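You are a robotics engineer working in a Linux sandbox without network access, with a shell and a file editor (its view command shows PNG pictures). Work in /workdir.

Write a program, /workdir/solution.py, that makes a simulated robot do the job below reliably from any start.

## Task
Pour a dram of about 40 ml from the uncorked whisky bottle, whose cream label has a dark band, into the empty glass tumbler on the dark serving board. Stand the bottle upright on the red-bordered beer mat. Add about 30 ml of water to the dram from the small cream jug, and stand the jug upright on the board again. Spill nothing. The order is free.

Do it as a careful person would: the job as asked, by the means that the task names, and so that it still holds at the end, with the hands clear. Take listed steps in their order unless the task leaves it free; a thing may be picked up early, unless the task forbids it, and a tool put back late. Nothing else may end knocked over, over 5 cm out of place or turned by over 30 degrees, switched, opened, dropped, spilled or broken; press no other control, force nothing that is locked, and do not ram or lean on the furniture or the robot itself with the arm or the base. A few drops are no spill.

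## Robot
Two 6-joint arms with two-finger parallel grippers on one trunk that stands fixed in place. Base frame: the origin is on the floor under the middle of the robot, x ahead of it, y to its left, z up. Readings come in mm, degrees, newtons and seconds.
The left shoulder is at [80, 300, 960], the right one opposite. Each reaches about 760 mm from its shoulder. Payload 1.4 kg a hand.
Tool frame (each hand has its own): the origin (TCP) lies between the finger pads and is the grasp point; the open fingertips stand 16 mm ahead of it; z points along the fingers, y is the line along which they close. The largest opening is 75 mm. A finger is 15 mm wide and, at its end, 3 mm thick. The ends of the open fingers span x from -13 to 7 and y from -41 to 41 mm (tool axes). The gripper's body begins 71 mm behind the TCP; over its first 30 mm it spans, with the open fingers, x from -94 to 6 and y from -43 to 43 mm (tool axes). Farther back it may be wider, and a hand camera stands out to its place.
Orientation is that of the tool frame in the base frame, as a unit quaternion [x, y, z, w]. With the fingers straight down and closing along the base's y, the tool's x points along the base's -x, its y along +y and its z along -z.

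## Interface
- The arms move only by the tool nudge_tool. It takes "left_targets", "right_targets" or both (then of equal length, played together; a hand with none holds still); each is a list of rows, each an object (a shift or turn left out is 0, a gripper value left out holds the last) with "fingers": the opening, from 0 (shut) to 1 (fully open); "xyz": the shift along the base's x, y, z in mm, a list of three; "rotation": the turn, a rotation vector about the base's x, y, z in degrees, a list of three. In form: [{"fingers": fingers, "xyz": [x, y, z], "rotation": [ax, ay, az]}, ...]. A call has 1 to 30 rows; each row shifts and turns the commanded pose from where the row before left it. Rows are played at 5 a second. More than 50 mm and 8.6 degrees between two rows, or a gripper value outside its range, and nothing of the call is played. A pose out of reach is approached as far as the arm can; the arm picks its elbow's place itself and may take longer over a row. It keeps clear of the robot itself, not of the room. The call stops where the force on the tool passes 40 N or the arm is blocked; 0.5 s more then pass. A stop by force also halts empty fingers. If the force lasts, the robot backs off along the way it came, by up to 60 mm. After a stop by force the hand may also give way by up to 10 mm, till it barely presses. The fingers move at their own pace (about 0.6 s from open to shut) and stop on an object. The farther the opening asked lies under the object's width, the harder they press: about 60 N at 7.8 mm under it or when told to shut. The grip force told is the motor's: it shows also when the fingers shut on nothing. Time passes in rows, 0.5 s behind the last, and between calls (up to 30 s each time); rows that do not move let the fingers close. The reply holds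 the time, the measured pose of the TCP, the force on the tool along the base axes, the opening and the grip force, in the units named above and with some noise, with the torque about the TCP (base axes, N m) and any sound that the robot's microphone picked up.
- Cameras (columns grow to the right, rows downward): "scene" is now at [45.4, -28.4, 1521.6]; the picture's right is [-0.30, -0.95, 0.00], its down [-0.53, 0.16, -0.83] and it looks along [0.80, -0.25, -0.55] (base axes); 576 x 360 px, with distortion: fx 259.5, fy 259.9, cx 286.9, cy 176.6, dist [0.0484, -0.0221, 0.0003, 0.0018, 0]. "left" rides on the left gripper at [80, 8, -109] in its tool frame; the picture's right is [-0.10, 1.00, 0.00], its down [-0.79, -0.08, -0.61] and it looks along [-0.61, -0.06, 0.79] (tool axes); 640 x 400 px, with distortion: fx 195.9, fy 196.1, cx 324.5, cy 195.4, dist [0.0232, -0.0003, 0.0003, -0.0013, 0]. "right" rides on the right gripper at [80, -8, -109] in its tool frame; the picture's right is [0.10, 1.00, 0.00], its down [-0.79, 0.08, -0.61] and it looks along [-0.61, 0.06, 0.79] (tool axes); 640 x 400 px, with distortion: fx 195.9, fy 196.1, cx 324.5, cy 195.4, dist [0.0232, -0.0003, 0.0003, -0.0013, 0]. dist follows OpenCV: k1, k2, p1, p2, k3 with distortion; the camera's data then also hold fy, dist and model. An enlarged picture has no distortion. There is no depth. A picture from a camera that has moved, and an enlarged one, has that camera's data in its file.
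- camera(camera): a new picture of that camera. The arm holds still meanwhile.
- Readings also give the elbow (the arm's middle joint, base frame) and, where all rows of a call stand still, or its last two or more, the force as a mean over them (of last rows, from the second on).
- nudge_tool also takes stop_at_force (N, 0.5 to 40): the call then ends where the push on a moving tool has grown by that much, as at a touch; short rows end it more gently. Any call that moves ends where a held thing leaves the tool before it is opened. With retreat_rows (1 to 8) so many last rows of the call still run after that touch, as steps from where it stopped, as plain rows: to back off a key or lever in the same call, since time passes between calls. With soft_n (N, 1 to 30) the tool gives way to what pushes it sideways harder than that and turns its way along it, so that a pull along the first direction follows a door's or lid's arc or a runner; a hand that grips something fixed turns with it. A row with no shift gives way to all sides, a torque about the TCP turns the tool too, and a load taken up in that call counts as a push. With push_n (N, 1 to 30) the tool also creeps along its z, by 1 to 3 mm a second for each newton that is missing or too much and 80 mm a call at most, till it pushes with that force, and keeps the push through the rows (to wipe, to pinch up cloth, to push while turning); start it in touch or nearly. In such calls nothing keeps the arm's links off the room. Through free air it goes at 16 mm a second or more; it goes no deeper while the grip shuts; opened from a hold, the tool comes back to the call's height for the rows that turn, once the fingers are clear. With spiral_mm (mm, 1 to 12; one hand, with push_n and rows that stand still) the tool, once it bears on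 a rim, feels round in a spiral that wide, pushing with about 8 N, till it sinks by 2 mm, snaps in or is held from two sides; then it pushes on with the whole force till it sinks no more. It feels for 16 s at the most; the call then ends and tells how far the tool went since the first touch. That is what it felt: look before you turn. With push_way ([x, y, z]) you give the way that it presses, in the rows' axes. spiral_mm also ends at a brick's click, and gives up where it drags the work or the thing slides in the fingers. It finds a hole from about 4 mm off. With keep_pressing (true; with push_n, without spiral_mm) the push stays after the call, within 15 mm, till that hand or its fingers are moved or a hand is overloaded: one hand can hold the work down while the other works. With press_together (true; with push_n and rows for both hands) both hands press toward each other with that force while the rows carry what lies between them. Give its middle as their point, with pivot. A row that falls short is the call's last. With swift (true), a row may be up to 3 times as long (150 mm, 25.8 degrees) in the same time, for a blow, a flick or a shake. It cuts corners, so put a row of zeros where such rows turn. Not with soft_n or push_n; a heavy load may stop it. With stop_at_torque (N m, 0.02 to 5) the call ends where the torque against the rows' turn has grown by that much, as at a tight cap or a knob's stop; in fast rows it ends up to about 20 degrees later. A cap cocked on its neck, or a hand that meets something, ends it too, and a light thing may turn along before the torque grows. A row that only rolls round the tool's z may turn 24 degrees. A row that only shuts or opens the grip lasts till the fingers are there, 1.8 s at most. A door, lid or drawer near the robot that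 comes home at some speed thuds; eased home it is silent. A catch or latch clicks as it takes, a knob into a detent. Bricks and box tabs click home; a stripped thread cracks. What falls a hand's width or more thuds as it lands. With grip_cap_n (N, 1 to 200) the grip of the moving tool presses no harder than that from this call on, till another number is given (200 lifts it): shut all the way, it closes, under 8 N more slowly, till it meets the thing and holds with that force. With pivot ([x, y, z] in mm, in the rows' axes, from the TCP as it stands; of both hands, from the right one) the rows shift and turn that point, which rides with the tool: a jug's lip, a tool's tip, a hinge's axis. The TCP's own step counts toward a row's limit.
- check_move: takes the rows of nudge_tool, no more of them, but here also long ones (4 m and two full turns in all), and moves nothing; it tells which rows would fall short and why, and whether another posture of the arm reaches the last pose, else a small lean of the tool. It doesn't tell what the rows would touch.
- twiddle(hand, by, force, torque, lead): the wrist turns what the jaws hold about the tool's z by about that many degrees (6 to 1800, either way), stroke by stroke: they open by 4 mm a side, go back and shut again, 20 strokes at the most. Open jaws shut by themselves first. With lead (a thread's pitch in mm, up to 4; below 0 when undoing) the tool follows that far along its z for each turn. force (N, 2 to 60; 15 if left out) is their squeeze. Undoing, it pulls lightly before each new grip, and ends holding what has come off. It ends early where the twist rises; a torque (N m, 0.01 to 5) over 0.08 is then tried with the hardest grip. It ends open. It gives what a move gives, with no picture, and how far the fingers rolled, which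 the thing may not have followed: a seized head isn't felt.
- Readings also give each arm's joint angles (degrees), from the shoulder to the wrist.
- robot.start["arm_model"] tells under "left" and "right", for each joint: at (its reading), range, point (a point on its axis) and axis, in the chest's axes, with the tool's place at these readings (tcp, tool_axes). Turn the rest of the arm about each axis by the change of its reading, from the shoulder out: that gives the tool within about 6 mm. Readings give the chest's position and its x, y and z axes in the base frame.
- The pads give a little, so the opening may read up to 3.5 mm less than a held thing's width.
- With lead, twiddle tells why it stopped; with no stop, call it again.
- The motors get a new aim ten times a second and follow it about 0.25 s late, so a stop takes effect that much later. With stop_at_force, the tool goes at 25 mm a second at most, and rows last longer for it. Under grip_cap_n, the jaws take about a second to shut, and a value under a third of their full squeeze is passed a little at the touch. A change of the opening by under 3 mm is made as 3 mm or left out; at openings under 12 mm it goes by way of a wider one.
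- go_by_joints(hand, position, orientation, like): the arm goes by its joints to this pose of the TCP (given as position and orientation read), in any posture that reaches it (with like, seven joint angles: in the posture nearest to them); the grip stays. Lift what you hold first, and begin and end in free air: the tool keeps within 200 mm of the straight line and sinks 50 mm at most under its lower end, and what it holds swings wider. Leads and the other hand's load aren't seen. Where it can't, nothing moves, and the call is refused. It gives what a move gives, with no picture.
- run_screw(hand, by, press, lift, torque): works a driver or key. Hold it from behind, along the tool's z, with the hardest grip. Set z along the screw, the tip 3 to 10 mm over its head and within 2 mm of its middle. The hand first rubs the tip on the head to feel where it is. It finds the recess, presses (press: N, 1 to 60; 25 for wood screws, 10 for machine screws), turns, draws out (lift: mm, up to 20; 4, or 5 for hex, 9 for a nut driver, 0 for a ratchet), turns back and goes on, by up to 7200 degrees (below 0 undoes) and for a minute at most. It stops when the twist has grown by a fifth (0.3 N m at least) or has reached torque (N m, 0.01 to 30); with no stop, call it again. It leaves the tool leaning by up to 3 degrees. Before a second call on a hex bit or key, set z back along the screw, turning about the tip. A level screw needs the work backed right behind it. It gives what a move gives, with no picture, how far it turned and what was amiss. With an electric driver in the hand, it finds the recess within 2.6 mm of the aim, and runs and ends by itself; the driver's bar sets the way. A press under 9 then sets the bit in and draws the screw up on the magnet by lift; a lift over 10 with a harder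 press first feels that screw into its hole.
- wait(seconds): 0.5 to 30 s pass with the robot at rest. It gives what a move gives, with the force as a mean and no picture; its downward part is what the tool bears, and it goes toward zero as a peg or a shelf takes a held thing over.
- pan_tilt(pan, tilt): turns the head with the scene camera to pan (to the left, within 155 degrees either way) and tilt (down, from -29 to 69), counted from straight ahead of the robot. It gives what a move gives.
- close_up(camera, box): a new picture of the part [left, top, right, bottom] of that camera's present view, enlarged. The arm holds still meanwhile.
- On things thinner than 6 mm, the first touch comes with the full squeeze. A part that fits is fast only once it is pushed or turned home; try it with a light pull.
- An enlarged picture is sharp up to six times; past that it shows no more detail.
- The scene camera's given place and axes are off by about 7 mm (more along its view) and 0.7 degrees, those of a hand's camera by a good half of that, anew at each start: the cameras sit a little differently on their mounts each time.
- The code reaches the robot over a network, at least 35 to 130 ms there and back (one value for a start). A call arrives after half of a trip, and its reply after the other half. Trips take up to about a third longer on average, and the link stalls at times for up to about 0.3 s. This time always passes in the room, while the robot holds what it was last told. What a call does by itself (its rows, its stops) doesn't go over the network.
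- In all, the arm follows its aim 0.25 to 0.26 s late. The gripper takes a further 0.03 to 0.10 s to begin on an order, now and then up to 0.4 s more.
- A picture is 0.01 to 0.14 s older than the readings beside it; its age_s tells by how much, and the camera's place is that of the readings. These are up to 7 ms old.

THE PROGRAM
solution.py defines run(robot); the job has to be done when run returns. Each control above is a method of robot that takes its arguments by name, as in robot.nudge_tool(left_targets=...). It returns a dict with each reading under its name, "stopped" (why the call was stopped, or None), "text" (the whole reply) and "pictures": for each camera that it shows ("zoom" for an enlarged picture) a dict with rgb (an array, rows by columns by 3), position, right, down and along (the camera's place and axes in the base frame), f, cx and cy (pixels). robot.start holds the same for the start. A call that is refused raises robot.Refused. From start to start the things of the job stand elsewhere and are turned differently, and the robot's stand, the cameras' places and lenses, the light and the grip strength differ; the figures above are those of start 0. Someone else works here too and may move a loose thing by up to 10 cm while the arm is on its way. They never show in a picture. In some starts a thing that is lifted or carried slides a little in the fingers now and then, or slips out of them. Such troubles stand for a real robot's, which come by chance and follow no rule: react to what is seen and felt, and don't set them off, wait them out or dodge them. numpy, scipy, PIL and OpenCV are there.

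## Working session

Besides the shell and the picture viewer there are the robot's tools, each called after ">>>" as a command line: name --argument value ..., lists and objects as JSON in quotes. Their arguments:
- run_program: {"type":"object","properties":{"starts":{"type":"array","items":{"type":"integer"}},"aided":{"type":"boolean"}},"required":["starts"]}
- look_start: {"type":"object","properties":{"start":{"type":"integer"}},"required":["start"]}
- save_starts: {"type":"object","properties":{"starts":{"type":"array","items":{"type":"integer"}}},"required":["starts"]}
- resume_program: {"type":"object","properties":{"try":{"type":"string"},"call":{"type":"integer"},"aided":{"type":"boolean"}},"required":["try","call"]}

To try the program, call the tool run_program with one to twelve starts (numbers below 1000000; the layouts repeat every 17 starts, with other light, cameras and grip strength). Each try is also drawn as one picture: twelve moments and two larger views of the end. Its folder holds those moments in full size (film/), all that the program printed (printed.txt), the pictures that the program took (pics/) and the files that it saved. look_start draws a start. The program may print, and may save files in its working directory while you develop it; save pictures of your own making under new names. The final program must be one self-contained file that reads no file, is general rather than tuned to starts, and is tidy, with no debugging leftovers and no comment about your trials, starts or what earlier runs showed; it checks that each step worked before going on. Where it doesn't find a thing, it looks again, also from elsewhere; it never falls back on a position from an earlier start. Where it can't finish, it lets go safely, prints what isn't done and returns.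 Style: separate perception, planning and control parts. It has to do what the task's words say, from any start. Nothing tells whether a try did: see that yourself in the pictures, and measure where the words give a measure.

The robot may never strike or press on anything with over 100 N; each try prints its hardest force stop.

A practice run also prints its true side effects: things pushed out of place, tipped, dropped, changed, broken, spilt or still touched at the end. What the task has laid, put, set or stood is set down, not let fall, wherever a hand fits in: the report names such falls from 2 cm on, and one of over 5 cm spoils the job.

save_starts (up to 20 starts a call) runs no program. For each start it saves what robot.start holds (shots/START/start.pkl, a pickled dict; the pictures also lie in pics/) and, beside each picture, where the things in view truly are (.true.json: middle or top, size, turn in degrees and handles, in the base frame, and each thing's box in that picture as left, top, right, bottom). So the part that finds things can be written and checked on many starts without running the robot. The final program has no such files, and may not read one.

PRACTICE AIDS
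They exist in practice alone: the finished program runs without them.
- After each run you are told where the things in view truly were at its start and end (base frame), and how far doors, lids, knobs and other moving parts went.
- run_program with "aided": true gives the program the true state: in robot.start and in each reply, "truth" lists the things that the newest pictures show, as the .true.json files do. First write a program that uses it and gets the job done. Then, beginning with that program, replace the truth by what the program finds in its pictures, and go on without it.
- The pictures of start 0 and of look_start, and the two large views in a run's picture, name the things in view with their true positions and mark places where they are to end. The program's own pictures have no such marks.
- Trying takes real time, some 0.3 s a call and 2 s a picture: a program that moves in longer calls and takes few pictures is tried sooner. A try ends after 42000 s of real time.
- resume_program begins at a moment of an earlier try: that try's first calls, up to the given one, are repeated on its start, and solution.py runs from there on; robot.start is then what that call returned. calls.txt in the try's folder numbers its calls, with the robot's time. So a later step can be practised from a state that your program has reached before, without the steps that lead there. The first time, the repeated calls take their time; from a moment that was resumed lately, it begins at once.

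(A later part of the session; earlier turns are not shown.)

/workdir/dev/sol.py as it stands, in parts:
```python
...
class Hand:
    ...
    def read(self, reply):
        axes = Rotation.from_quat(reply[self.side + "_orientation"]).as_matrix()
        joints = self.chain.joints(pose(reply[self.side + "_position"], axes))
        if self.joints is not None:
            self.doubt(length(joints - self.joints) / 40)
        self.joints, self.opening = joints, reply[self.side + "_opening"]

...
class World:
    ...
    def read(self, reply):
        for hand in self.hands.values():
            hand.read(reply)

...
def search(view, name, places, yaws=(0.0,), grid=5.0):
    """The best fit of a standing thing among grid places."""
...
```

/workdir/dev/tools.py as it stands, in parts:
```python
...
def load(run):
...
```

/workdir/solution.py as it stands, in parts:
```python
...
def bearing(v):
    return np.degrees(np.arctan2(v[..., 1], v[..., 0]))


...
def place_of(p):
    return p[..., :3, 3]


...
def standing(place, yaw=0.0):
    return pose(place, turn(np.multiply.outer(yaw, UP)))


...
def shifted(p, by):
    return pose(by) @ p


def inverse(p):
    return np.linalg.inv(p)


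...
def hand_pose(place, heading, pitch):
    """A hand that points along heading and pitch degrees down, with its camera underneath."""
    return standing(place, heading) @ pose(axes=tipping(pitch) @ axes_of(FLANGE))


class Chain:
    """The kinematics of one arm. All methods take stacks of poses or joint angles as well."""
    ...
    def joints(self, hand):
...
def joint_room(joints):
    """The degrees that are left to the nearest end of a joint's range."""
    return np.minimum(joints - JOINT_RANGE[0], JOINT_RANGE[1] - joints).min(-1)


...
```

```bash
cd /workdir && cat src/c2_world.py src/a1_arm.py
```

```text
# ======================================================================================
# Perception: what is known about the hands and the room
# ======================================================================================
# Moving bodies are covered by balls: rows of x, y, z and radius.

def moved_balls(p, balls):
    centres = carry(p, balls[:, :3])
    return np.concatenate([centres, np.broadcast_to(balls[:, 3:], centres[..., :1].shape)], -1)


@cache
def gripper_balls(opening):
    slices = ((14, -3, 3), (7, -9, 3), (0, -16, 4.5), (-7, -23, 6), (-14, -27, 7.5),
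              (-22, -31, 10), (-32, -37, 14), (-44, -48, 19), (-58, -66, 24))
    fingers = [(x, side * (opening + thick) / 2, z, thick / 2)
               for z, top, thick in slices for side in (1, -1)
               for x in np.linspace(top + thick / 2, 7 - thick / 2, 3)]
    fingers += [(3, side * (opening / 2 + y), -62, 5) for y in (4, 21) for side in (1, -1)]
    body = [(x, y, -86, 20) for x in (-76, -44, -12) for y in (-32, 0, 32)]
    motor = [(-44, 0, z, 35) for z in (-120, -150, -180)]
    camera = [(83, 0, -113, 20), (52, 0, -116, 10), (30, 0, -116, 10), (10, 0, -116, 10)]
    return np.array(fingers + body + motor + camera)


def arm_balls(chain, joints):
    frames = chain.frames(joints)
    forearm = np.array([(0, 0, 0, 50)] + [(x, 0, 55, 38) for x in np.linspace(45, 245, 5)])
    wrist = np.array([(74, 0, 55, 36), (35, 0, 35, 34)], float)
    return np.concatenate([moved_balls(frames[..., 2, :, :], forearm),
                           moved_balls(frames[..., 3, :, :], wrist)], -2)


@cache
def handle_and_spout():
    core = stroke([(-r, 0, z) for r, z in JUG_HANDLE], 6)[:, :3]
    spout = [(34, 0, 82.5, 4.5), (30, 7, 82, 5), (30, -7, 82, 5), (29, 0, 76, 5)]
    return np.vstack([np.c_[core, np.full(len(core), JUG_HANDLE_RADIUS + 0.5)], spout])


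@cache
def vessel_balls(name):
    radii, heights = np.transpose({"bottle": BOTTLE, "jug": JUG, "tumbler": TUMBLER}[name])
    levels = np.linspace(radii[0], heights[-1] - radii[-1], int(heights[-1] / 17))
    balls = [(0, 0, z, np.interp(z, heights, radii)) for z in levels]
    for z, size in ((9, 9), (heights[-1] - 3, 3)):
        around = compass(np.arange(0, 360, 36.0)) * (np.interp(z, heights, radii) - size + 1)
        balls += [(x, y, z, size) for x, y, _ in around]
    return np.vstack([balls, handle_and_spout()]) if name == "jug" else np.array(balls)


STEPPED = {"bottle": ((32.5, 190), (22, 215), (15, 274)), "dasher": ((21, 70), (14, 104), (4, 124))}


@dataclass
class Obstacles:
    frame: np.ndarray = field(default_factory=pose)     # that the boxes are given in
    boxes: list = field(default_factory=list)           # low and high corners
    posts: list = field(default_factory=list)           # x, y, z of the top, radius
    balls: list = field(default_factory=list)

    def distance(self, points):
        flat = points.reshape(-1, 3)
        nearest = np.full(len(flat), 1000.0)
        local = carry(inverse(self.frame), flat)
        for low, high in self.boxes:
            nearest = np.minimum(nearest, np.maximum(low - local, local - high).max(1))
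        for x, y, top, radius in self.posts:
            out, over = np.hypot(flat[:, 0] - x, flat[:, 1] - y) - radius, flat[:, 2] - top
            nearest = np.minimum(nearest, np.where(np.minimum(out, over) > 0, np.hypot(out, over),
                                                   np.maximum(out, over)))
        for balls in self.balls:
            for part in np.array_split(np.arange(len(flat)), 1 + len(flat) // 20000):
                gaps = cdist(flat[part], balls[:, :3]) - balls[:, 3]
                nearest[part] = np.minimum(nearest[part], gaps.min(1))
        return nearest.reshape(points.shape[:-1])

    def clearance(self, balls):
        return (self.distance(balls[..., :3]) - balls[..., 3]).min(-1)

    def sight_gap(self, eye, points):
        """How near the lines of sight to the points pass by an obstacle."""
        along = np.linspace(0.08, 0.95, 50)[:, None, None] ** 1.7
        return self.distance(points + along * (eye - points)).min(0)

    def hide(self, eye, points):
        return self.sight_gap(eye, points) < 3.0


class Hand:
    """What is known about one hand: its readings, their error, and what it holds.

    The error is a Kalman filter's estimate of six joint offsets, a shift of the whole arm and
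    the share by which the arm sags more under a load than the readings tell.
    """

    def __init__(self, side, reply):
        self.side = side
        root = np.add(reply["chest position"], (60, 300 if side == "left" else -300, 0))
        self.chain = Chain(root)
        self.error = np.r_[np.zeros(9), 0.1]
        self.cover = np.diag([0.9, 0.6, 0.9, 2.0, 1.7, 2.8, 7.0, 7.0, 5.0, 0.06]) ** 2
        self.joints = self.opening = None
        self.mount = None       # the camera's pose in the tool frame
        self.held = None        # the name of what it holds
        self.grip = None        # the pose of that in the tool frame
        self.first_grip = None  # as it was when the fingers shut
        self.weight = 0.0       # the part of its weight that the hand bears
        self.read(reply)

    def read(self, reply):
        axes = Rotation.from_quat(reply[self.side + "_orientation"]).as_matrix()
        joints = self.chain.joints(pose(reply[self.side + "_position"], axes))
        if self.joints is not None:
            self.doubt(length(joints - self.joints) / 40)
        self.joints, self.opening = joints, reply[self.side + "_opening"]

    def doubt(self, amount):
        drift = np.array([0.1, 0.1, 0.1, 0.25, 0.3, 0.3, 1, 1, 1, 0])
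        self.cover = self.cover + amount * np.diag(drift ** 2)

    def sag(self, joints):
        """The joints' give under one newton of the load."""
        if not self.held:
            return np.zeros_like(joints)
        middle = carry(self.grip, 0.4 * KINDS[self.held].height * UP)
        levers = np.degrees(self.chain.jacobian(joints, middle)[..., 2, :]) / 1000
        return -np.degrees(levers / STIFFNESS)

    def has_slid(self):
        """Whether the load has slid so far that it had better be taken anew."""
        slide = gap(inverse(self.first_grip), inverse(self.grip))
        return length(slide[:3]) > 18 or length(slide[3:5]) > 20

    @property
    def flex(self):
        return self.error[9]

    @property
    def pose(self):
        joints = self.joints + self.error[:6] + self.flex * self.weight * self.sag(self.joints)
        return shifted(self.chain.hand(joints), self.error[6:9])

    def joints_for(self, poses):
        """The readings at which the empty hand truly has these poses."""
        return self.chain.joints(shifted(poses, -self.error[6:9])) - self.error[:6]

    def _slope(self):
        jacobian = self.chain.jacobian(self.joints + self.error[:6], place_of(self.mount))
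        return np.c_[jacobian, np.eye(6)[:, :3], jacobian @ self.sag(self.joints) * self.weight]

    def camera_spread(self):
        slope = self._slope()
        return np.sqrt(np.diag(slope @ self.cover @ slope.T))

    def correct(self, change, information):
        """Take in a measured shift and turn of the camera."""
        slope = self._slope()
        self.cover = inverse(inverse(self.cover) + slope.T @ information @ slope)
        self.error = self.error + self.cover @ slope.T @ information @ change

    def balls(self, poses, opening=None, held=None, grip=None):
        """Balls on the arm, the hand and its load; as they are now, unless told otherwise."""
        if opening is None:
            opening, held, grip = self.opening, self.held, self.grip
        carried = gripper_balls(opening)
        if held:
            carried = np.vstack([carried, moved_balls(grip, vessel_balls(held))])
        return np.concatenate([moved_balls(poses, carried),
                               arm_balls(self.chain, self.chain.joints(poses))], -2)


class World:
    """The hands, and the poses of the things that stand about."""

    def __init__(self, reply):
        self.hands = {side: Hand(side, reply) for side in ("left", "right")}
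        self.things = {}
        self.room_yaw = 0.0
        self.volume = 0.0       # what the tumbler was last seen to hold
        self.poor_views = []    # places from which a pour was watched that did not work

    def read(self, reply):
        for hand in self.hands.values():
            hand.read(reply)

    def knows(self, name):
        return name in self.things or any(hand.held == name for hand in self.hands.values())

    def pose_of(self, name):
        for hand in self.hands.values():
            if hand.held == name:
                return hand.pose @ hand.grip
        if name not in self.things:
            raise Trouble(f"the {name} was not found")
        return self.things[name]

    def supposing(self, **moves):
        """This world, were the named things to stand elsewhere or (given None) nowhere."""
        other = copy(self)
        other.things = {name: at for name, at in {**self.things, **moves}.items() if at is not None}
        return other

    def obstacles(self, *without):
        """Everything in the way, but for the named things, hands or "furniture"."""
        found = Obstacles()
        if "furniture" not in without and "board" in self.things:
            x, y, z = np.multiply(BOARD_SIZE, (0.5, 0.5, 1))
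            found.frame = self.things["board"]
            found.boxes = [((-x, -y, -50), (x, y, z)),                      # board
                           ((-x - 55, -2000, -900), (900, 2000, 0)),        # counter
                           ((x + 35, -2000, 0), (900, 2000, 2000)),         # back bar
                           ((-x, -2000, 0), (900, -y - 10, 130))]           # row of glasses
        for name, at in self.things.items():
            if name not in without + ("board", "mat"):
                steps = STEPPED.get(name, [(KINDS[name].radius, KINDS[name].height)])
                found.posts += [(*carry(at, top * UP), radius) for radius, top in steps]
                if name == "jug":
                    found.balls.append(moved_balls(at, handle_and_spout()))
        for side, hand in self.hands.items():
            if side not in without:
                found.balls.append(hand.balls(hand.pose, hand.opening))
            if hand.held and hand.held not in without:
                found.balls.append(moved_balls(hand.pose @ hand.grip, vessel_balls(hand.held)))
        return found


# ======================================================================================
# Geometry: the arms
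# ======================================================================================
# Joints are counted alike for both arms: swing, shoulder, elbow, wrist pitch, yaw and roll.

LINKS = np.array([(0, 0, 0), (20, 0, 0), (0, 0, 264), (245, 0, 60), (74, 0, 0), (0, 0, 0)], float)
JOINT_AXES = np.eye(3)[[2, 1, 1, 1, 2, 0]]
JOINT_RANGE = np.array([(-100, -88, -64, -88, -88, -118), (100, 118, 85, 88, 88, 118)], float)
STIFFNESS = np.array([80, 80, 80, 10, 10, 10.0])                # N m per radian
FRICTION = np.array([0.19, 0.42, 0.38, 0.44, 0.23, 0.26])       # degrees that a joint trails
FLANGE = pose((166.5, 0, -44), [[0, 0, 1], [0, 1, 0], [-1, 0, 0]])


def hand_pose(place, heading, pitch):
    """A hand that points along heading and pitch degrees down, with its camera underneath."""
    return standing(place, heading) @ pose(axes=tipping(pitch) @ axes_of(FLANGE))


class Chain:
    """The kinematics of one arm. All methods take stacks of poses or joint angles as well."""

    def __init__(self, root):
        self.root = np.asarray(root, float)

    def frames(self, joints):
        frame, frames = pose(self.root), []
        for k in range(6):
            frame = frame @ pose(LINKS[k], turn(joints[..., k, None] * JOINT_AXES[k]))
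            frames.append(frame)
        return np.stack(frames, -3)

    def hand(self, joints):
        return self.frames(joints)[..., 5, :, :] @ FLANGE

    def joints(self, hand):
        flange = hand @ inverse(FLANGE)
        wrist = place_of(flange) - self.root
        swing = bearing(wrist)
        axes = turn(np.multiply.outer(-swing, UP)) @ axes_of(flange)
        dip = np.arctan2(-axes[..., 2, 0], axes[..., 0, 0])
        out = length(wrist[..., :2]) - LINKS[1, 0] - LINKS[4, 0] * np.cos(dip)
        high = wrist[..., 2] + LINKS[4, 0] * np.sin(dip)
        upper, fore = length(LINKS[2]), length(LINKS[3])
        bend = np.arccos(np.clip((out ** 2 + high ** 2 - upper ** 2 - fore ** 2)
                                 / (2 * upper * fore), -1, 1))
        shoulder = np.arctan2(out, high) - np.arctan2(fore * np.sin(bend),
                                                      upper + fore * np.cos(bend))
        elbow = bend - np.arctan2(LINKS[3, 0], LINKS[3, 2])
        return np.degrees(np.stack([
            np.radians(swing), shoulder, elbow, dip - shoulder - elbow,
            np.arcsin(np.clip(axes[..., 1, 0], -1, 1)),
            np.arctan2(-axes[..., 1, 2], axes[..., 1, 1])], -1))

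    def jacobian(self, joints, point=(0, 0, 0)):
        """The shift and turn of a point of the tool frame for one degree of each joint."""
        frames = self.frames(joints)
        at = carry(frames[..., 5, :, :] @ FLANGE, point)
        axes = (axes_of(frames) @ JOINT_AXES[..., None])[..., 0]
        shifts = np.radians(np.cross(axes, at[..., None, :] - place_of(frames)))
        return np.swapaxes(np.concatenate([shifts, axes], -1), -1, -2)


def joint_room(joints):
    """The degrees that are left to the nearest end of a joint's range."""
    return np.minimum(joints - JOINT_RANGE[0], JOINT_RANGE[1] - joints).min(-1)
```

```bash
cd /workdir && awk '$1>=284 && $1<=318' runs/024_start210/trace.txt | cut -c1-190 | grep -v "> settle" ; grep -E " (take|stand) " runs/024_start210/trace.txt | cut -c1-150
```

```text
284  395.0   follow left 1 [ 591.6 -123.8  998.4] miss [ 0.6 -0.3 -4.2 -0.1  0.1 -0.4] bias [ 0.  -0.6  1.2 -0.8 -0.3  0. ] w 0.00 o 75.00
285  396.3   follow left 2 [ 591.6 -123.8  998.4] miss [-1.1 -1.2  0.4  0.   0.3 -0.1] bias [-0.1 -0.5  0.6 -0.1 -0.3 -0.1] w 0.00 o 75.00
286  397.5   follow left 1 [ 591.6 -123.8  998.4] miss [1.2 1.3 0.5 0.1 0.1 0.4] bias [-0.  -0.3  0.1  0.4 -0.  -0.3] w 0.00 o 75.00
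287  398.9   follow left 2 [ 591.6 -123.8  998.4] miss [-0.4 -1.8 -0.4  0.1 -0.2 -0.1] bias [-0.2 -0.2 -0.   0.2  0.1 -0.1] w 0.00 o 75.00
288  400.2   follow left 2 [ 591.6 -123.8  998.4] miss [ 0.3  1.5 -5.1  0.4  0.4 -0.1] bias [-0.  -0.   0.3  0.2 -0.  -0. ] w 0.00 o 75.00
288  400.2 > grip
290  403.5   follow left 6 [ 591.9 -122.7  998.3] miss [-0.3  1.4 -4.2  0.2  0.4  0.2] bias [-0.  -0.   0.3  0.2 -0.  -0. ] w 3.00 o 61.60
291  405.5   follow left 5 [ 591.9 -122.7 1018.3] miss [ 0.6 -0.   3.7 -0.5 -0.4 -0.2] bias [-0.  -0.3  0.6 -0.3 -0.2  0. ] w 3.00 o 61.60
292  406.9   follow left 2 [ 591.9 -122.7 1018.3] miss [-0.8  0.   3.  -0.1 -0.4  0.1] bias [-0.1 -0.5  1.  -0.1 -0.1  0.1] w 2.54 o 61.60
293  406.9 locate left [ 0.6 -1.  -0.  -0.1  0.3  0.1] err [ 0.9  0.2 -0.1  0.7 -2.2  1.6 13.2 -2.7 -6.1  0.1] w/ jug dt 0.22
296  406.9 fit jug [-1.   2.2  1.6  0.3 -1.   9. ] score 0.51 [('s', 0, 0.0), ('l', 0.32, 0.77), ('r', 0.68, 0.56)] dt 0.24
296  406.9 fit jug [-0.9  2.4  1.7  0.5 -1.4  8.3] score 0.50 [('s', 0, 0.0), ('l', 0.32, 0.76), ('r', 0.67, 0.56)] dt 0.15
296  406.9 fit jug [-0.9  2.4 15.7  0.5 -1.4  8.4] score 0.50 [('s', 0, 0.0), ('l', 0.32, 0.76), ('r', 0.67, 0.56)] dt 0.16
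296  406.9 > stand
296  406.9 route left [ 594.  -96. 1021.] [ 594.  -96. 1017.] dt 0.25
297  413.8   follow left 23 [ 594.   -95.9 1016.7] miss [-2.8  3.9  1.7 -0.  -0.9  0.4] bias [-0.  -0.8  1.  -0.4  0.3  0.2] w 2.54 o 61.60
298  415.2   follow left 2 [ 594.   -95.9 1016.7] miss [-7.6  2.7 -5.9  0.5  0.9 -0.1] bias [-0.1 -0.7  1.   0.3  0.3  0.3] w 2.54 o 61.60
299  416.8   follow left 3 [ 594.   -95.9 1016.7] miss [-3.4  3.   1.4 -0.4 -0.5  0.1] bias [ 0.  -0.9  1.  -0.1  0.2  0.1] w 2.54 o 61.60
300  418.1   follow left 2 [ 594.   -95.9 1016.7] miss [ -7.3   1.  -20.6   0.7   1.6  -0.1] bias [-0.2 -3.   3.  -3.   0.3 -0.1] w 2.54 o 61.60
301  420.1   follow left 5 [ 594.   -95.9 1016.7] miss [ -8.9   5.3 -20.7   1.2   2.7  -0.3] bias [-0.  -3.   3.  -3.  -0.   0.1] w 2.54 o 61.60
302  422.0   follow left 5 [ 594.   -95.9 1016.7] miss [ -6.3   3.  -18.9   1.2   2.1   0.3] bias [-0.2 -2.   3.  -2.1  0.3 -0.1] w 2.54 o 61.60
302  422.0 TROUBLE stand/travel/settle the left hand does not get to its aim
302  422.0 > look_round
302  422.0 route left [ 588.  -93. 1071.] [ 409.  400. 1071.] dt 0.32
304  431.7   follow left 39 [ 408.6  400.2 1070.7] miss [ 2.2  2.8  2.3 -0.5  1.7  0.2] bias [ 0.1 -0.6  0.7  0.2  0.3  0.1] w 2.54 o 61.60
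308  431.7 search board [ 653.9 -125.3  903. ] y4 l0.0 0.70 1.00 dt 0.98
308  431.7 search bottle [719.8 219.7 903. ] y4 l0.0 0.59 1.00 dt 0.55
308  431.7 search jar [ 613.8 -256.   931. ] y4 l0.0 0.65 1.00 dt 0.32
308  431.7 search tumbler [702.8  22.4 931. ] y4 l0.0 0.50 1.00 dt 0.24
308  431.7 search dasher [701.  -59.4 931. ] y4 l0.0 0.60 1.00 dt 0.22
308  431.7 search mat [718.  220.3 903. ] y44 l0.0 0.89 0.69 dt 0.82
309  431.7 locate left [ 0.3  3.9  1.7 -1.7 -0.1  0.8] err [ 1.1  0.4 -0.2  0.9 -2.3 -0.1 13.   1.6 -3.9  0.1] w/ jug dt 0.25
310  431.7 locate right [-0.3  0.2 -0.2 -0.1  0.1 -0. ] err [ 0.   0.2 -1.6  5.   0.1  2.4 24.2 -4.3 -9.9  0. ] w/ None dt 0.26
310  431.7 pour None False dt 0.00
310  431.7 > put_away
310  431.7 stand [ 595.7 -129.3  931. ] y130 l0.0 dt 0.05
310  431.7 > stand
310  431.7 route left [ 411.  407. 1115.] [ 595. -128. 1017.] dt 0.29
312  445.8   follow left 40 [ 594.8 -128.2 1016.7] miss [-2.2 -2.2 -3.  -0.1  0.4 -0.3] bias [-0.1 -0.5  1.   0.   0.  -0.2] w 2.54 o 61.60
313  447.2   follow left 2 [ 594.8 -128.2 1016.7] miss [ 0.8  1.2 -1.   0.5  0.2  0.1] bias [-0.  -0.3  0.4  0.7  0.1 -0. ] w 2.54 o 61.60
314  447.2 locate left [-3.1 -6.6 -0.3  1.1 -0.4 -0.8] err [ 0.6  0.6 -0.3  1.  -2.2  1.  12.8 -1.8 -2.4  0.1] w/ jug dt 0.18
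317  447.2 fit jug [-0.6  0.3 -0.5  0.2  0.9  5.4] score 0.53 [('s', 0.72, 0.09), ('l', 0.33, 0.77), ('r', 0.68, 0.63)] dt 0.26
317  447.2 fit jug [-0.6  0.4 -0.4  0.2  0.6  4.4] score 0.53 [('s', 0.71, 0.09), ('l', 0.32, 0.77), ('r', 0.68, 0.62)] dt 0.15
317  447.2 fit jug [-0.6 -0.  13.6  0.2  0.6  4.6] score 0.53 [('s', 0.71, 0.09), ('l', 0.32, 0.77), ('r', 0.68, 0.62)] dt 0.15
317  447.2 > set_down
318  450.6   follow left 6 [ 594.6 -128.3 1000.1] miss [ 1.5 -1.  -6.2 -0.   0.1  0.1] bias [-0.   0.3  0.5  0.   0.2 -0.1] w 2.54 o 61.60
 10   10.5 take bottle left [ 542.1  193.8 1040.7] h-14 p4 d -90  dt 1.05
168  174.1 stand [718.7 220.7 905. ] y-100 l0.0 dt 0.01
190  204.6 take jug right [ 583.  -153.6  998.4] h14 p20 d -151 MOVE [593.4 -97.4 931. ] y-166 l0.0 dt 22.44
231  278.3 take jug right [ 593.1 -103.6 1001.6] h39 p40 d 151 MOVE [ 595.7 -129.3  931. ] y130 l0.0 dt 21.65
272  353.0 take jug left [ 590.1 -126.7  998.4] h-12 p20 d 151 MOVE [593.8 -97.3 931. ] y79 l0.0 dt 22.15
310  431.7 stand [ 595.7 -129.3  931. ] y130 l0.0 dt 0.05
333  470.2 take jug left [ 595.4 -127.2  998.4] h-29 p20 d 151 MOVE [593.5 -97.4 931. ] y79 l0.0 dt 19.33
374  545.0 take tumbler left [ 709.7   22.6 1000.3] h-28 p20 d -0 MOVE [575.8   9.1 931. ] y-28 l0.0 dt 15.25
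418  615.3 take jug right [ 593.9 -100.8  998.4] h49 p20 d 29  dt 2.64
519  719.8 stand [ 595.6 -129.2  931. ] y50 l0.0 dt 0.39
558  770.0 stand [701.4  25.9 931. ] y-18 l0.0 dt 0.00
```

```bash
cd /workdir && cat src/d_eyes.py
```

```text
# ======================================================================================
# Perception: looking
# ======================================================================================

def corners_of(name, at, margin=15.0):
    """Points round a thing, to frame it in a picture."""
    kind = KINDS[name]
    around = compass(np.arange(0, 360, 45.0)) * (kind.radius + margin)
    points = np.vstack([around - margin * UP, around + (kind.height + margin) * UP])
    if name == "jug":
        points = np.vstack([points, (-70 - margin, 0, 60)])
    return carry(at, points)


class Eyes:
    """Takes the pictures and keeps the world up to date with them."""

    def __init__(self, robot, world):
        self.robot, self.world = robot, world
        self.lenses = {name: View.of(p) for name, p in robot.start["pictures"].items()}
        self.scene_camera = None
        for side, hand in world.hands.items():
            hand.mount = self._find_mount(hand, self.lenses[side])

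    @staticmethod
    def _find_mount(hand, lens):
        """Where a hand's camera sits, from how it sees the open fingers."""
        mount = inverse(hand.pose) @ lens.camera
        view, fingers = View(lens.rgb, mount, lens.focal, lens.centre, lens.dist), finger_outline()

        def score(steps, width):
            fits = view.match(fingers, pose(steps), 2 * width).mean(1)
            return fits - 0.004 * ((steps / 3.5) ** 2).sum(1)

        return shifted(mount, -climb(score, (3.5, 3.5, 3.5)))

    def camera_pose(self, camera):
        hand = self.world.hands.get(camera)
        return hand.pose @ hand.mount if hand else self.scene_camera

    def pixels(self, camera, points):
        return self.lenses[camera].pixels(carry(inverse(self.camera_pose(camera)), points))

    def faces(self, camera, point):
        pixel = self.pixels(camera, point)
        return bool(np.all((pixel > 10) & (pixel < self.lenses[camera].size - 10)))

    def look(self, camera, points=None, box=None):
        """A new view: the camera's whole picture, or one enlarged to the points or the box."""
        if points is not None:
            size = self.lenses[camera].size
            pixels = np.clip(self.pixels(camera, points), 0, size)
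            half = size / 2 * np.clip((np.ptp(pixels, axis=0) / size).max(), 1 / 6, 1)
            middle = np.clip((pixels.min(0) + pixels.max(0)) / 2, half, size - half)
            box = np.r_[middle - half, middle + half] if half[0] < 0.4 * size[0] else None
        if box is None:
            reply = self.robot.camera(camera=camera)
        else:
            reply = self.robot.close_up(camera=camera, box=box.tolist())
        view = View.of(reply["pictures"][camera if box is None else "zoom"])
        view.camera = self.camera_pose(camera)
        view.screens = partial(self.world.obstacles, "furniture", camera)
        hand = self.world.hands.get(camera)
        for block in gripper_blocks(hand.opening) if hand else ():
            hull = cv2.convexHull(view.project(carry(hand.pose, block)).astype(np.int32))
            cv2.fillConvexPoly(view.free, hull, 0)
        return view

    def aim_head(self, pan, tilt):
        """Turn the head, and level its camera by the room's straight edges."""
        self.robot.pan_tilt(pan=pan, tilt=tilt)
        view = View.of(self.robot.camera(camera="scene")["pictures"]["scene"])
        spin = turn(square_up(view, 0.0, (1.25, 1.25, 15))[0])
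        self.world.room_yaw = -yaw_of(spin)
        axes = turn(self.world.room_yaw * UP) @ spin @ axes_of(view.camera)
        self.scene_camera = pose(view.eye, axes)

    def panorama(self, camera):
        """The counter within reach, from four enlarged pictures."""
        size = self.lenses[camera].size
        area = [(x, y, COUNTER_Z) for x in (420, 850) for y in (-500, 420)]
        area += [(x, 330, COUNTER_Z + 290) for x in (450, 800)]
        pixels = np.clip(self.pixels(camera, area), 0, size)
        low, high = pixels.min(0), pixels.max(0)
        tile = size * 0.53 * ((high - low) / size).max()
        starts = [low + (high - tile - low) * (i, j) for i in (0, 1) for j in (0, 1)]
        tiles = [self.look(camera, box=np.r_[start, start + tile])
                 for start in np.clip(starts, 0, size - tile)]
        view = stitch(tiles)
        view.screens = tiles[0].screens
        return view

    def survey(self):
        """Find anew everything that is not in a hand; the hands must be out of the view."""
        view, things = self.panorama("scene"), self.world.things
        mat = things.get("mat")
        things.clear()
        self._seek(view, "board", grid_on(pose(), (500, 780), (-400, 100), COUNTER_Z))
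        board = fit([view], "board", self.world.pose_of("board"), (9, 5, 9, 0, 0, 0.7), 0).pose
        raised = (COUNTER_Z - place_of(board)[2]) * UP
        view.camera = self.scene_camera = shifted(self.scene_camera, raised)
        things["board"] = shifted(board, raised)
        self.seek_missing(view)
        if mat is not None and "bottle" in things and length(gap(mat, things["bottle"])[:2]) < 20:
            things.setdefault("mat", mat)       # the bottle hides most of a mat under it

    def seek_missing(self, view):
        board, x, y = self.world.pose_of("board"), BOARD_SIZE[0] / 2, BOARD_SIZE[1] / 2
        on_board = grid_on(board, (10 - x, x - 9), (10 - y, y - 9), BOARD_Z)
        on_counter = grid_on(board, (-x - 45, x + 40), (y + 25, y + 450), COUNTER_Z)
        for name, areas in (("jug", (on_board, on_counter)), ("bottle", (on_counter, on_board)),
                            ("jar", (on_board,)), ("tumbler", (on_board, on_counter)),
                            ("dasher", (on_board,)), ("mat", (on_counter,))):
            for places in areas:
                if not self.world.knows(name):
                    self._seek(view, name, places)

    def _seek(self, view, name, places):
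        kind = KINDS[name]
        if name not in ("board", "mat"):
            others = Obstacles(posts=self.world.obstacles().posts)
            places = places[others.distance(places) > kind.radius - 6]
        if name == "jug":
            body = np.vstack([ring(22, z, step=18)[:, :3] for z in (20, 45, 70)])
            light = sample(view.rgb.mean(2), view.project(places[:, None] + body))
            light = np.percentile(light, 20, axis=1)
            places = places[light > 0.6 * light.max()]
        found = search(view, name, places, np.add(kind.yaws, self.world.room_yaw))
        if found.score > kind.least_score and found.share > 0.25:
            self.world.things[name] = found.pose

    def locate(self, side):
        """Find where a hand truly is: its turn by the room's edges, its place by the things."""
        hand, view = self.world.hands[side], self.look(side)
        hand.doubt(0.5)
        span = 1.25 * np.ceil(2.5 * hand.camera_spread()[3:].max())
        spin, information = square_up(view, self.world.room_yaw, (span,) * 3)
        information = information @ inverse(np.eye(3) + 0.15 ** 2 * information)
        hand.correct(np.r_[0, 0, 0, spin], np.kron(np.diag([0, 1]), information))

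        view.camera = self.camera_pose(side)
        spread = 1.3 * hand.camera_spread()
        marks = []
        for name, at in self.world.things.items():
            outline = shown_outline(view, name, at)[0][::2]
            marks.append(np.hstack([carry(at, outline[:, :3]), outline[:, 3:] @ axes_of(at).T]))
        marks, found = np.vstack(marks), np.zeros(6)
        if len(marks) < 60:
            return
        for part in (1.0, 0.25):
            def score(steps, width):
                poses = nudged(pose(), found + steps, view.eye)
                fits = view.match(marks, poses, 0.5 * width * part * spread[:3].max()).mean(1)
                return fits - 0.001 * (((found + steps) / spread) ** 2).sum(1)

            found = found + climb(score, spread * part, rounds=10)
        if score(np.zeros((1, 6)), 0.0)[0] > 0.15:
            hand.correct(-found, np.diag([1.0, 1.0, 1.0, 10.0, 10.0, 10.0]))

    def _views_of(self, name, cameras):
        at = self.world.pose_of(name)
        middle = carry(at, KINDS[name].height / 2 * UP)
        return [self.look(c, corners_of(name, at)) for c in cameras if self.faces(c, middle)]

    def confirm(self, name, *cameras):
        """See that a standing thing is still in its place, and refine that place."""
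        kind = KINDS[name]
        spread = (4, 4, 0, 0, 0, 4 if len(kind.yaws) > 1 else 0)
        found = fit(self._views_of(name, cameras), name, self.world.pose_of(name), spread)
        if found.score < kind.least_score:
            raise Trouble(f"the {name} is not seen where it stood")
        self.world.things[name] = found.pose

    def track(self, side):
        """See how the thing in a hand lies in it."""
        hand = self.world.hands[side]
        self.locate(side)
        views = self._views_of(hand.held, ("scene", "left", "right"))
        at = hand.pose @ hand.grip
        fits = [fit(views, hand.held, at, (9, 9, 12, 6, 6, 6))]
        fits += [fit(views, hand.held, at @ pose(-slide * UP), (4, 4, 4, 2, 2, 2))
                 for slide in np.arange(0, 0.17 * KINDS[hand.held].height, 14)]
        found = max(fits, key=lambda f: f.score - length(gap(at, f.pose)) / 500)
        if found.score < KINDS[hand.held].least_score:
            raise Trouble(f"the {hand.held} is not seen in the hand")
        hand.grip = inverse(hand.pose) @ found.pose
```

```bash
cd /workdir && ls runs/024_start210 | head; sed -n '297,303p' runs/024_start210/calls.txt | cut -c1-600; cat > /tmp/t.py <<'E'
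import sys,pickle,numpy as np
sys.path.insert(0,'/workdir')
from solution import *
np.set_printoptions(precision=1,suppress=True,linewidth=200)
ch=Chain((60,300,960))
err=np.array([0.9,0.2,-0.1,0.7,-2.2,1.6,13.2,-2.7,-6.1])
for h in (-72,-63,-81):
    P=hand_pose((594,-96,1016.7),h,20)
    j=ch.joints(shifted(P,-err[6:]))-err[:6]; print(h,j,joint_room(j))
E
python3 /tmp/t.py
```

```text
calls.txt
film
film.png
log2.pkl
pics
printed.txt
solution.py
trace.txt
297 413.8 s nudge_tool
298 415.2 s nudge_tool
299 416.8 s nudge_tool
300 418.1 s nudge_tool
301 420.1 s nudge_tool
302 422.0 s nudge_tool
303 428.9 s nudge_tool
-72 [-29.4  51.1 -44.1  18.9 -38.1  16.4] 19.856415245411554
-63 [-31.2  45.5 -33.2  10.3 -28.3  10.8] 30.75010495493366
-81 [-27.9  67.  -76.1  40.1 -47.3  23.6] -12.13921488820877
```

```bash
cd /workdir && cat > /tmp/t.py <<'E'
import sys,pickle,glob,numpy as np
sys.path.insert(0,'/workdir')
from solution import *
np.set_printoptions(precision=1,suppress=True,linewidth=200)
for d in sorted(glob.glob('runs/024_*')+glob.glob('runs/020_*')):
    L=pickle.load(open(d+'/log2.pkl','rb'))
    best={}
    for l in L:
        w=pickle.loads(l['world'])
        for s,h in w['hands'].items():
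            e=h['joints'][2]
            if s not in best or e<best[s][0]: best[s]=(round(e,1),l['n'],h['held'])
    print(d,best)
L=pickle.load(open('runs/024_start210/log2.pkl','rb'))
for l in L:
    if 293<=l['n']<=296:
        w=pickle.loads(l['world']); h=w['hands']['left']; print(l['n'],h['joints'],h['error'],bearing(inverse(h['grip'])[:3,2]))
    if l['n']==305: 
        w=pickle.loads(l['world']); h=w['hands']['left']; g=h['grip']
err=np.array([0.9,0.2,-0.1,0.7,-2.2,1.6,13.2,-2.7,-6.1]);ch=Chain((60,300,960))
P=standing((593.8,-97.3,931+25),79.2)@inverse(g); print(place_of(P),ch.joints(shifted(P,-err[6:]))-err[:6])
E
python3 /tmp/t.py
```

```text
runs/020_start51 {'left': (np.float64(-18.3), 45, 'bottle'), 'right': (np.float64(-61.2), 304, 'jug')}
runs/020_start52 {'left': (np.float64(-15.9), 204, 'bottle'), 'right': (np.float64(-56.3), 281, 'jug')}
runs/020_start54 {'left': (np.float64(-24.7), 192, 'bottle'), 'right': (np.float64(-35.9), 312, 'jug')}
runs/020_start56 {'left': (np.float64(-15.9), 37, 'bottle'), 'right': (np.float64(-47.5), 384, 'jug')}
runs/020_start58 {'left': (np.float64(5.2), 263, None), 'right': (np.float64(-52.3), 268, 'jug')}
runs/020_start60 {'left': (np.float64(8.2), 247, 'bottle'), 'right': (np.float64(-42.1), 507, 'jug')}
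runs/020_start61 {'left': (np.float64(-38.6), 238, 'bottle'), 'right': (np.float64(-44.3), 404, 'jug')}
runs/020_start62 {'left': (np.float64(-54.4), 304, 'jug'), 'right': (np.float64(-42.5), 374, 'jug')}
runs/020_start63 {'left': (np.float64(-59.5), 598, 'tumbler'), 'right': (np.float64(-47.5), 416, 'jug')}
runs/020_start64 {'left': (np.float64(6.8), 189, 'bottle'), 'right': (np.float64(-47.2), 232, 'jug')}
runs/020_start65 {'left': (np.float64(-17.6), 175, 'bottle'), 'right': (np.float64(-52.1), 272, 'tumbler')}
runs/020_start67 {'left': (np.float64(-50.2), 425, 'jug'), 'right': (np.float64(-53.1), 313, 'jug')}
runs/024_start204 {'left': (np.float64(-19.3), 47, 'bottle'), 'right': (np.float64(-32.4), 293, 'jug')}
runs/024_start206 {'left': (np.float64(9.4), 5, None), 'right': (np.float64(-41.0), 209, 'jug')}
runs/024_start208 {'left': (np.float64(8.9), 219, None), 'right': (np.float64(-46.3), 234, 'jug')}
runs/024_start209 {'left': (np.float64(-32.8), 256, 'tumbler'), 'right': (np.float64(-50.3), 365, 'jug')}
runs/024_start210 {'left': (np.float64(-56.7), 561, 'tumbler'), 'right': (np.float64(-42.8), 477, 'jug')}
runs/024_start211 {'left': (np.float64(7.5), 172, 'bottle'), 'right': (np.float64(-51.8), 230, 'jug')}
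runs/024_start212 {'left': (np.float64(-41.6), 382, 'jug'), 'right': (np.float64(-39.6), 310, 'jug')}
runs/024_start214 {'left': (np.float64(-37.6), 176, 'bottle'), 'right': (np.float64(-47.1), 297, 'jug')}
runs/024_start215 {'left': (np.float64(-73.0), 366, 'jug'), 'right': (np.float64(-42.6), 240, 'jug')}
runs/024_start217 {'left': (np.float64(-15.4), 259, 'tumbler'), 'right': (np.float64(-41.1), 330, 'jug')}
runs/024_start218 {'left': (np.float64(-14.8), 62, 'bottle'), 'right': (np.float64(-52.0), 297, 'tumbler')}
runs/024_start220 {'left': (np.float64(8.1), 326, None), 'right': (np.float64(-62.6), 401, 'jug')}
293 [-45.5  49.  -40.6  13.1  27.6 -11.8] [ 1.   0.2 -0.2  0.6 -2.2  1.9 11.7 -1.8 -7.1  0.1] -151.1471501583908
294 [-45.5  49.  -40.6  13.1  27.6 -11.8] [ 0.9  0.2 -0.1  0.7 -2.2  1.6 13.2 -2.7 -6.1  0.1] -151.1471501583908
295 [-45.5  49.  -40.6  13.1  27.6 -11.8] [ 0.9  0.2 -0.1  0.7 -2.2  1.6 13.2 -2.7 -6.1  0.1] -151.1471501583908
296 [-45.5  49.  -40.6  13.1  27.6 -11.8] [ 0.9  0.2 -0.1  0.7 -2.2  1.6 13.2 -2.7 -6.1  0.1] -151.1471501583908
[ 594.   -95.9 1016.7] [-28.   66.6 -76.1  42.5 -46.8  24.8]
```

```bash
cd /workdir && grep -E " (take|stand|pour) " runs/024_start215/trace.txt | cut -c1-150; awk '$1>=355 && $1<=374' runs/024_start215/trace.txt | cut -c1-170 | grep -E "follow|route|>|locate"; echo;  grep -E " (take|stand|pour) " runs/024_start220/trace.txt | cut -c1-150; awk '$1>=385 && $1<=415' runs/024_start220/trace.txt | cut -c1-170 | grep -E "follow|route|>|locate"
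```

```text
 10   10.4 take bottle left [ 698.6  210.3 1040.7] h-6 p4 d -90  dt 1.43
 31   38.9 pour (np.float64(258.0), 0, array([42.8, 19.6, 16.3, 14.4, 14.1, 13.7, 13.3])) [ 488.8  -31.1 1050.2] h30 p22 dt 0.23
167  172.6 stand [557.6 278.4 905. ] y-93 l0.0 dt 0.01
186  196.4 take jug right [ 607.9 -108.6 1000. ] h62 p30 d 36 MOVE [ 614.4 -104.7  931. ] y22 l0.0 dt 29.35
224  276.6 take jug right [ 614.6 -101.3 1000. ] h56 p30 d -29 MOVE [ 614.4 -104.6  931. ] y-43 l0.0 dt 19.27
263  347.4 take jug left [ 615.6 -104.5  998.4] h-14 p20 d -29  dt 17.44
288  402.4 take jug left [ 618.2 -107.1  998.4] h-17 p20 d -29  dt 17.74
306  444.0 pour (np.float64(252.0), 26, array([70.2, 51. , 40. , 31.3, 24.6, 20.6, 17.2])) [ 426.6 -120.1 1075.1] h42 p22 dt 0.11
382  517.7 stand [ 614.3 -104.7  931. ] y-50 l0.0 dt 0.04
358  490.7 locate left [-1.5 -2.1 -0.2  0.  -0.1 -0.3] err [-0.3  0.6 -0.3 -0.9  1.2  4.3 -2.9 -8.6  4.6  0. ] w/ jug dt 0.20
362  494.0   follow left 7 [ 613.9   54.6 1076.8] miss [-0.7  0.8 -0.5  0.1  0.2  0.1] bias [ 0.2  0.3 -1.9  0.6 -0.6 -0.1] w 3.70 o 61.10
363  496.9   follow left 8 [ 612.6   50.6 1069.6] miss [  3.7  -0.8 -13.2   0.9   0.8   0.1] bias [ 0.2  0.5 -2.   0.6 -0.6 -0.1] w 3.70 o 61.10
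364  498.1   follow left 3 [ 613.2   52.6 1074. ] miss [-1.   1.1  5.7  0.3 -0.7  0.1] bias [ 0.2  0.4 -1.9  0.5 -0.5 -0.1] w 3.70 o 61.10
371  504.8   follow left 8 [ 612.2   49.6 1068.7] miss [  4.2  -1.5 -11.    1.    0.4  -0.1] bias [ 0.2  0.7 -2.1  0.6 -0.5 -0. ] w 3.70 o 61.10
372  505.9   follow left 3 [ 612.9   51.8 1072.8] miss [ 1.2  0.4 -7.   0.8  0.4  0.1] bias [ 0.2  0.6 -1.8  0.5 -0.4  0. ] w 3.70 o 61.10

 10   10.6 take bottle left [ 607.1  138.8 1040.7] h-18 p4 d -90  dt 1.90
 29   38.2 pour (np.float64(246.0), 0, array([42.8, 19.6, 16.3, 14.4, 14.1, 13.7, 13.3])) [ 453.4  -67.9 1052.5] h30 p22 dt 0.17
173  181.1 stand [597.3 267.2 905. ] y-100 l0.0 dt 0.01
193  207.5 take jug right [ 633.3 -185.2 1000. ] h-23 p30 d -151 MOVE [ 568.4 -152.6  931. ] y-130 l0.0 dt 35.72
237  297.3 take jug right [ 564.5 -152.9 1001.6] h-23 p40 d -122 MOVE [ 566.5 -120.6  931. ] y-65 l0.0 dt 34.42
280  385.1 take jug right [ 571.7 -122.6 1001.6] h-26 p40 d -36 MOVE [ 566.5 -120.5  931. ] y14 l0.0 dt 23.97
324  468.2 take jug right [ 569.4 -121.8  998.4] h-15 p20 d 29  dt 2.72
345  498.7 pour (np.float64(108.0), -18, array([62.2, 51. , 40. , 31.3, 24.6, 19.3, 14.8])) [ 402.7   75.6 1061.1] h-30 p22 dt 0.23
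424  577.7 stand [ 600.7 -150.6  931. ] y43 l0.0 dt 0.10
390  543.3   follow right 8 [ 579.1  -55.  1070.9] miss [ 0.   1.2 -9.1 -0.5  0.8  0.3] bias [ 0.2 -1.   1.1 -0.9 -0.4  0.2] w 3.66 o 61.80
391  544.7   follow right 3 [ 579.5  -56.4 1076.7] miss [ 1.4  0.8 -5.4 -0.2  0.2  0.4] bias [ 0.2 -1.   1.2 -1.1 -0.4  0.1] w 3.66 o 61.80
398  548.5 locate right [ 0.5  1.5 -0.8 -0.1  0.2  0.2] err [  0.2   0.3  -0.4  -1.8   0.6  -1.3 -10.6   2.2   0.9   0.1] w/ jug dt 0.16
402  551.5   follow right 5 [ 579.8  -56.3 1074.8] miss [ 2.1  0.4 -4.  -0.   0.  -0.2] bias [ 0.2 -1.   1.3 -1.2 -0.4  0.1] w 3.66 o 61.80
403  554.6   follow right 8 [ 578.6  -52.8 1068.2] miss [-0.9 -0.5  3.5  0.  -0.3  0.3] bias [ 0.2 -1.   1.4 -1.2 -0.4  0.1] w 3.66 o 61.80
404  555.8   follow right 3 [ 579.2  -54.6 1072.5] miss [ 1.8  1.2 -3.1 -0.1 -0.3  0.1] bias [ 0.2 -1.1  1.5 -1.3 -0.4  0.1] w 3.66 o 61.80
413  564.0   follow right 8 [ 578.2  -51.5 1067.2] miss [-1.  -0.7  4.3  0.2 -0.2 -0.2] bias [ 0.2 -1.1  1.4 -1.3 -0.4  0.1] w 3.66 o 61.80
414  565.3   follow right 3 [ 578.9  -53.6 1071. ] miss [ 2.3  0.2 -2.3 -0.4 -0.1  0. ] bias [ 0.2 -1.   1.3 -1.3 -0.4  0.1] w 3.66 o 61.80
```

```bash
cd /workdir && cat > dev/pm.py <<'E'
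import sys,glob,re,numpy as np
for d in sorted(glob.glob(sys.argv[1])):
    L=open(d+'/trace.txt').read().split('\n'); out=[]
    for a,b in zip(L,L[1:]):
        if ' tilt ' in b and ' follow ' in a and a.split()[4]=='8':
            m=[float(x) for x in re.search(r'miss \[(.*?)\]',a).group(1).split()]
            t=float(b.split()[3])
            if t>92 or t<72: out.append(f'{t:.0f}:({m[0]:.0f},{m[1]:.0f},{m[2]:.0f})')
    print(d[-3:],' '.join(out))
E
python3 dev/pm.py 'runs/024_*'; awk '$1>=306 && $1<=358' runs/024_start215/trace.txt | cut -c1-170 | grep -E "follow|route|locate"
```

```text
204 93:(2,1,-5) 95:(0,0,-5) 98:(1,-0,-5) 99:(1,-0,-0) 40:(-2,-0,3) 49:(-2,-0,4) 56:(-1,1,3) 58:(-1,0,4)
206 93:(-0,-0,-2) 95:(-1,-1,-2) 97:(0,-0,-2) 98:(0,-0,-0) 40:(0,-1,2) 49:(-0,0,4) 56:(-0,-0,3) 62:(-0,-0,4) 63:(0,-0,4)
208 93:(0,-1,-4) 95:(0,-0,-3) 99:(1,-1,-4) 100:(0,-0,-0) 40:(-1,1,-1) 49:(-4,-2,-1) 56:(-1,-1,4) 62:(-1,-1,4) 63:(-1,-0,4)
209 93:(0,-2,-5) 95:(0,-1,-4) 98:(0,-1,-3) 99:(-0,1,-0) 40:(-0,-0,2) 49:(-1,-0,-4) 56:(0,0,-1) 62:(-0,0,3)
210 93:(-0,-1,-3) 95:(0,-2,-6) 98:(-0,-0,-4) 99:(-0,-1,-2) 40:(0,-1,-2) 49:(-1,-1,-2) 56:(-1,-1,0) 63:(2,1,2)
211 93:(1,1,-4) 95:(0,0,-4) 97:(1,0,-5) 98:(1,0,-1) 40:(1,1,-3) 49:(1,1,-4) 57:(1,0,-3) 60:(-0,2,-2)
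212 93:(0,-0,-4) 95:(2,-1,-5) 97:(1,-0,-2) 97:(-0,-0,0) 40:(-1,0,2) 49:(-2,0,4) 56:(-1,0,4) 63:(-1,1,6) 67:(-0,1,2)
214 93:(1,0,-6) 95:(1,-0,-6) 99:(1,0,-5) 100:(1,0,-2) 40:(1,-1,2) 49:(0,0,1) 56:(-0,0,3) 64:(-1,-0,2) 68:(-1,0,6)
215 93:(0,0,-5) 95:(-0,-0,-4) 98:(1,0,-2) 98:(0,0,-1) 40:(-1,1,1) 49:(-3,2,-2) 57:(4,-1,-13) 59:(4,-2,-11)
217 93:(0,-1,-3) 95:(-0,0,-4) 98:(-0,-1,-2) 99:(0,0,-2) 40:(0,1,2) 49:(-1,1,3) 57:(-0,-0,2) 64:(-1,-1,3) 65:(-0,0,7)
218 93:(0,0,-6) 95:(1,-0,-5) 97:(-0,1,-4) 99:(0,1,-1) 40:(-2,-0,-4) 49:(-2,-1,-2) 56:(-0,0,2) 62:(1,0,-5) 62:(2,1,1)
220 93:(-0,-1,-5) 95:(0,-1,-6) 98:(0,1,-3) 99:(1,0,-2) 40:(-1,1,0) 49:(0,1,-9) 56:(-1,-0,4) 60:(-1,-1,4)
306  444.0 route right [ 427. -120. 1075.] [ 427. -120. 1075.] dt 0.15
307  448.1   follow right 9 [ 385.9 -197.  1076.9] miss [-0.6  0.5  0.5 -0.2 -0.3 -0.2] bias [ 0.3  0.   0.2  0.3 -0.6 -0.2] w 0.00 o 74.90
308  448.1 locate right [ 0.3 -2.9 -0.7 -0.2  0.1 -0.4] err [ -0.3   0.4  -1.1  -2.5  -0.9   1.7 -14.9  -5.6  -3.1   0.1] w/ None dt 0.29
311  450.9   follow right 6 [ 426.6 -120.1 1075.1] miss [-0.7 -0.3 -0.9  0.2  0.   0.6] bias [ 0.  -0.   0.4  0.2  0.1 -0.3] w 0.00 o 74.90
312  450.9 locate right [-0.1  0.3 -1.8 -0.2 -0.1 -0. ] err [ -0.3   0.6  -1.1  -2.7  -1.    1.5 -15.6  -5.1  -3.9   0. ] w/ None dt 0.24
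314  450.9 route left [ 502.  -41. 1091.] [ 470.  100. 1137.] [ 615.   57. 1099.] dt 0.47
316  460.1   follow left 33 [ 533.5   81.5 1120.2] miss [-0.2 -0.5 -2.4  0.   0.9  0.2] bias [ 0.1 -0.1 -1.1  0.2 -0.2 -0.2] w 3.70 o 61.40
317  460.1 locate right [-0.2  0.1 -0.6  0.   0.   0. ] err [ -0.3   0.6  -1.   -2.7  -1.    1.5 -15.8  -5.   -4.3   0. ] w/ None dt 0.28
320  463.1   follow left 7 [ 615.4   57.4 1099. ] miss [ 0.2 -1.   0.9 -0.2 -0.  -0.5] bias [ 0.2  0.5 -2.3  0.8 -0.6 -0.1] w 3.70 o 61.40
321  463.1 locate right [-0.4 -0.1 -0.4 -0.   0.  -0. ] err [ -0.3   0.6  -1.   -2.7  -1.    1.5 -16.2  -5.1  -4.4   0. ] w/ None dt 0.26
337  471.7 locate left [-0.4  3.5  5.8  0.   0.3  0.5] err [-0.2  0.6 -0.3 -0.8  1.3  4.1 -1.6 -7.9  4.9  0. ] w/ jug dt 0.17
341  475.0   follow left 6 [ 613.4   57.9 1094.2] miss [ 1.3 -0.1 -5.6  0.1  0.3 -0.1] bias [ 0.2  0.5 -2.2  0.8 -0.7 -0.1] w 3.70 o 61.40
342  477.9   follow left 8 [ 613.    56.6 1078.7] miss [-0.7  1.   0.6 -0.   0.2  0.1] bias [ 0.2  0.5 -2.2  0.8 -0.7 -0.1] w 3.70 o 61.40
343  479.3   follow left 3 [ 613.3   57.5 1085.3] miss [ 1.3 -0.2 -4.9 -0.1  0.2  0. ] bias [ 0.2  0.5 -2.1  0.7 -0.7 -0.1] w 3.70 o 61.40
350  485.9   follow left 8 [ 612.2   54.4 1072. ] miss [-2.7  1.6 -2.   0.2  0.4  0.2] bias [ 0.2  0.4 -2.   0.7 -0.7 -0.1] w 3.70 o 61.10
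351  487.1   follow left 3 [ 612.7   55.9 1078. ] miss [ 1.   0.1  5.8 -0.5 -0.9  0.2] bias [ 0.2  0.3 -1.9  0.6 -0.7 -0.1] w 3.70 o 61.10
358  490.7 locate left [-1.5 -2.1 -0.2  0.  -0.1 -0.3] err [-0.3  0.6 -0.3 -0.9  1.2  4.3 -2.9 -8.6  4.6  0. ] w/ jug dt 0.20
```

```bash
cd /workdir && cat dev/v.py dev/z.py | head -70; ls runs/024_start204/pics | tail -5; ls runs/024_start204/film
```

```text
from tools import *
def load2(run):
    run=sorted(glob.glob('/workdir/runs/'+run))[-1]
    L=pickle.load(open(run+'/log2.pkl','rb'))
    files=sorted((f for f in glob.glob(run+'/pics/*.png') if '/000_' not in f),key=lambda f:int(os.path.basename(f).split('_')[0]))
    for l in L: l['file']=files[l['pic']-1] if l['pic']<=len(files) else None
    return L
def view(l): return View(cv2.imread(l['file'])[...,::-1].copy(),l['camera'],l['focal'],l['centre'],l['dist'])
def getworld(l):
    d=pickle.loads(l['world']); w=World.__new__(World); w.room_yaw=d['yaw']; w.things=d['things']; w.hands={}
    for k,h in d['hands'].items():
        H=Hand.__new__(Hand); vars(H).update(h); H.chain=Chain((60,300 if k=='left' else -300,960)); w.hands[k]=H
    return w
if __name__=='__main__':
    L=load2(sys.argv[1]); pats=sys.argv[4:]; raw='raw' in pats
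    def ok(l,p):
        if '-' in p: a,b=p.split('-'); return int(a)<=l['n']<=int(b)
        return p==str(l['n']) if p.isdigit() else l['tag'].endswith(p)
    sel=[l for l in L if any(ok(l,p) for p in pats)]
    mont([draw(view(l),{} if raw else l['things'],gamma=.75) for l in sel],'m1.png',int(sys.argv[2]),float(sys.argv[3]),[f"{l['n']} {l['cam']} {l['tag'][-30:]}" for l in sel])
from v import *
# z.py run cols scale n...   upright crops round the tumbler
def crop(l,size=(300,420),span=150,zc=65,gamma=.75):
    v=view(l); T=l['things']['tumbler']; c=carry(T,zc*UP); a=unit(c-v.eye); r=unit(np.cross(a,UP)); d=np.cross(a,r)
    k=span/size[1]; u,w=np.meshgrid((np.arange(size[0])-size[0]/2)*k,(np.arange(size[1])-size[1]/2)*k)
    P=c+u[...,None]*r+w[...,None]*d
    im=cv2.remap(v.rgb,v.project(P).astype(np.float32),None,cv2.INTER_CUBIC)
    return ((im[...,::-1]/255.)**gamma*255).astype(np.uint8)
if __name__=='__main__':
    L=load2(sys.argv[1]); cols=int(sys.argv[2]); W,H,span,zc=[int(x) for x in sys.argv[3].split(',')]
    def ok(l,p):
        if '-' in p: a,b=p.split('-'); return int(a)<=l['n']<=int(b)
        return p==str(l['n'])
    sel=[l for l in L if any(ok(l,p) for p in sys.argv[4:])]
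    mont([crop(l,(W,H),span,zc) for l in sel],'m1.png',cols,1,[f"{l['n']} {l['t']:.1f}" for l in sel])
518_zoom.png
519_left.json
519_left.png
520_right.json
520_right.png
00_0s.png
01_22s.png
02_46s.png
03_73s.png
04_95s.png
05_125s.png
06_166s.png
07_241s.png
08_320s.png
09_425s.png
10_530s.png
11_650s.png
```

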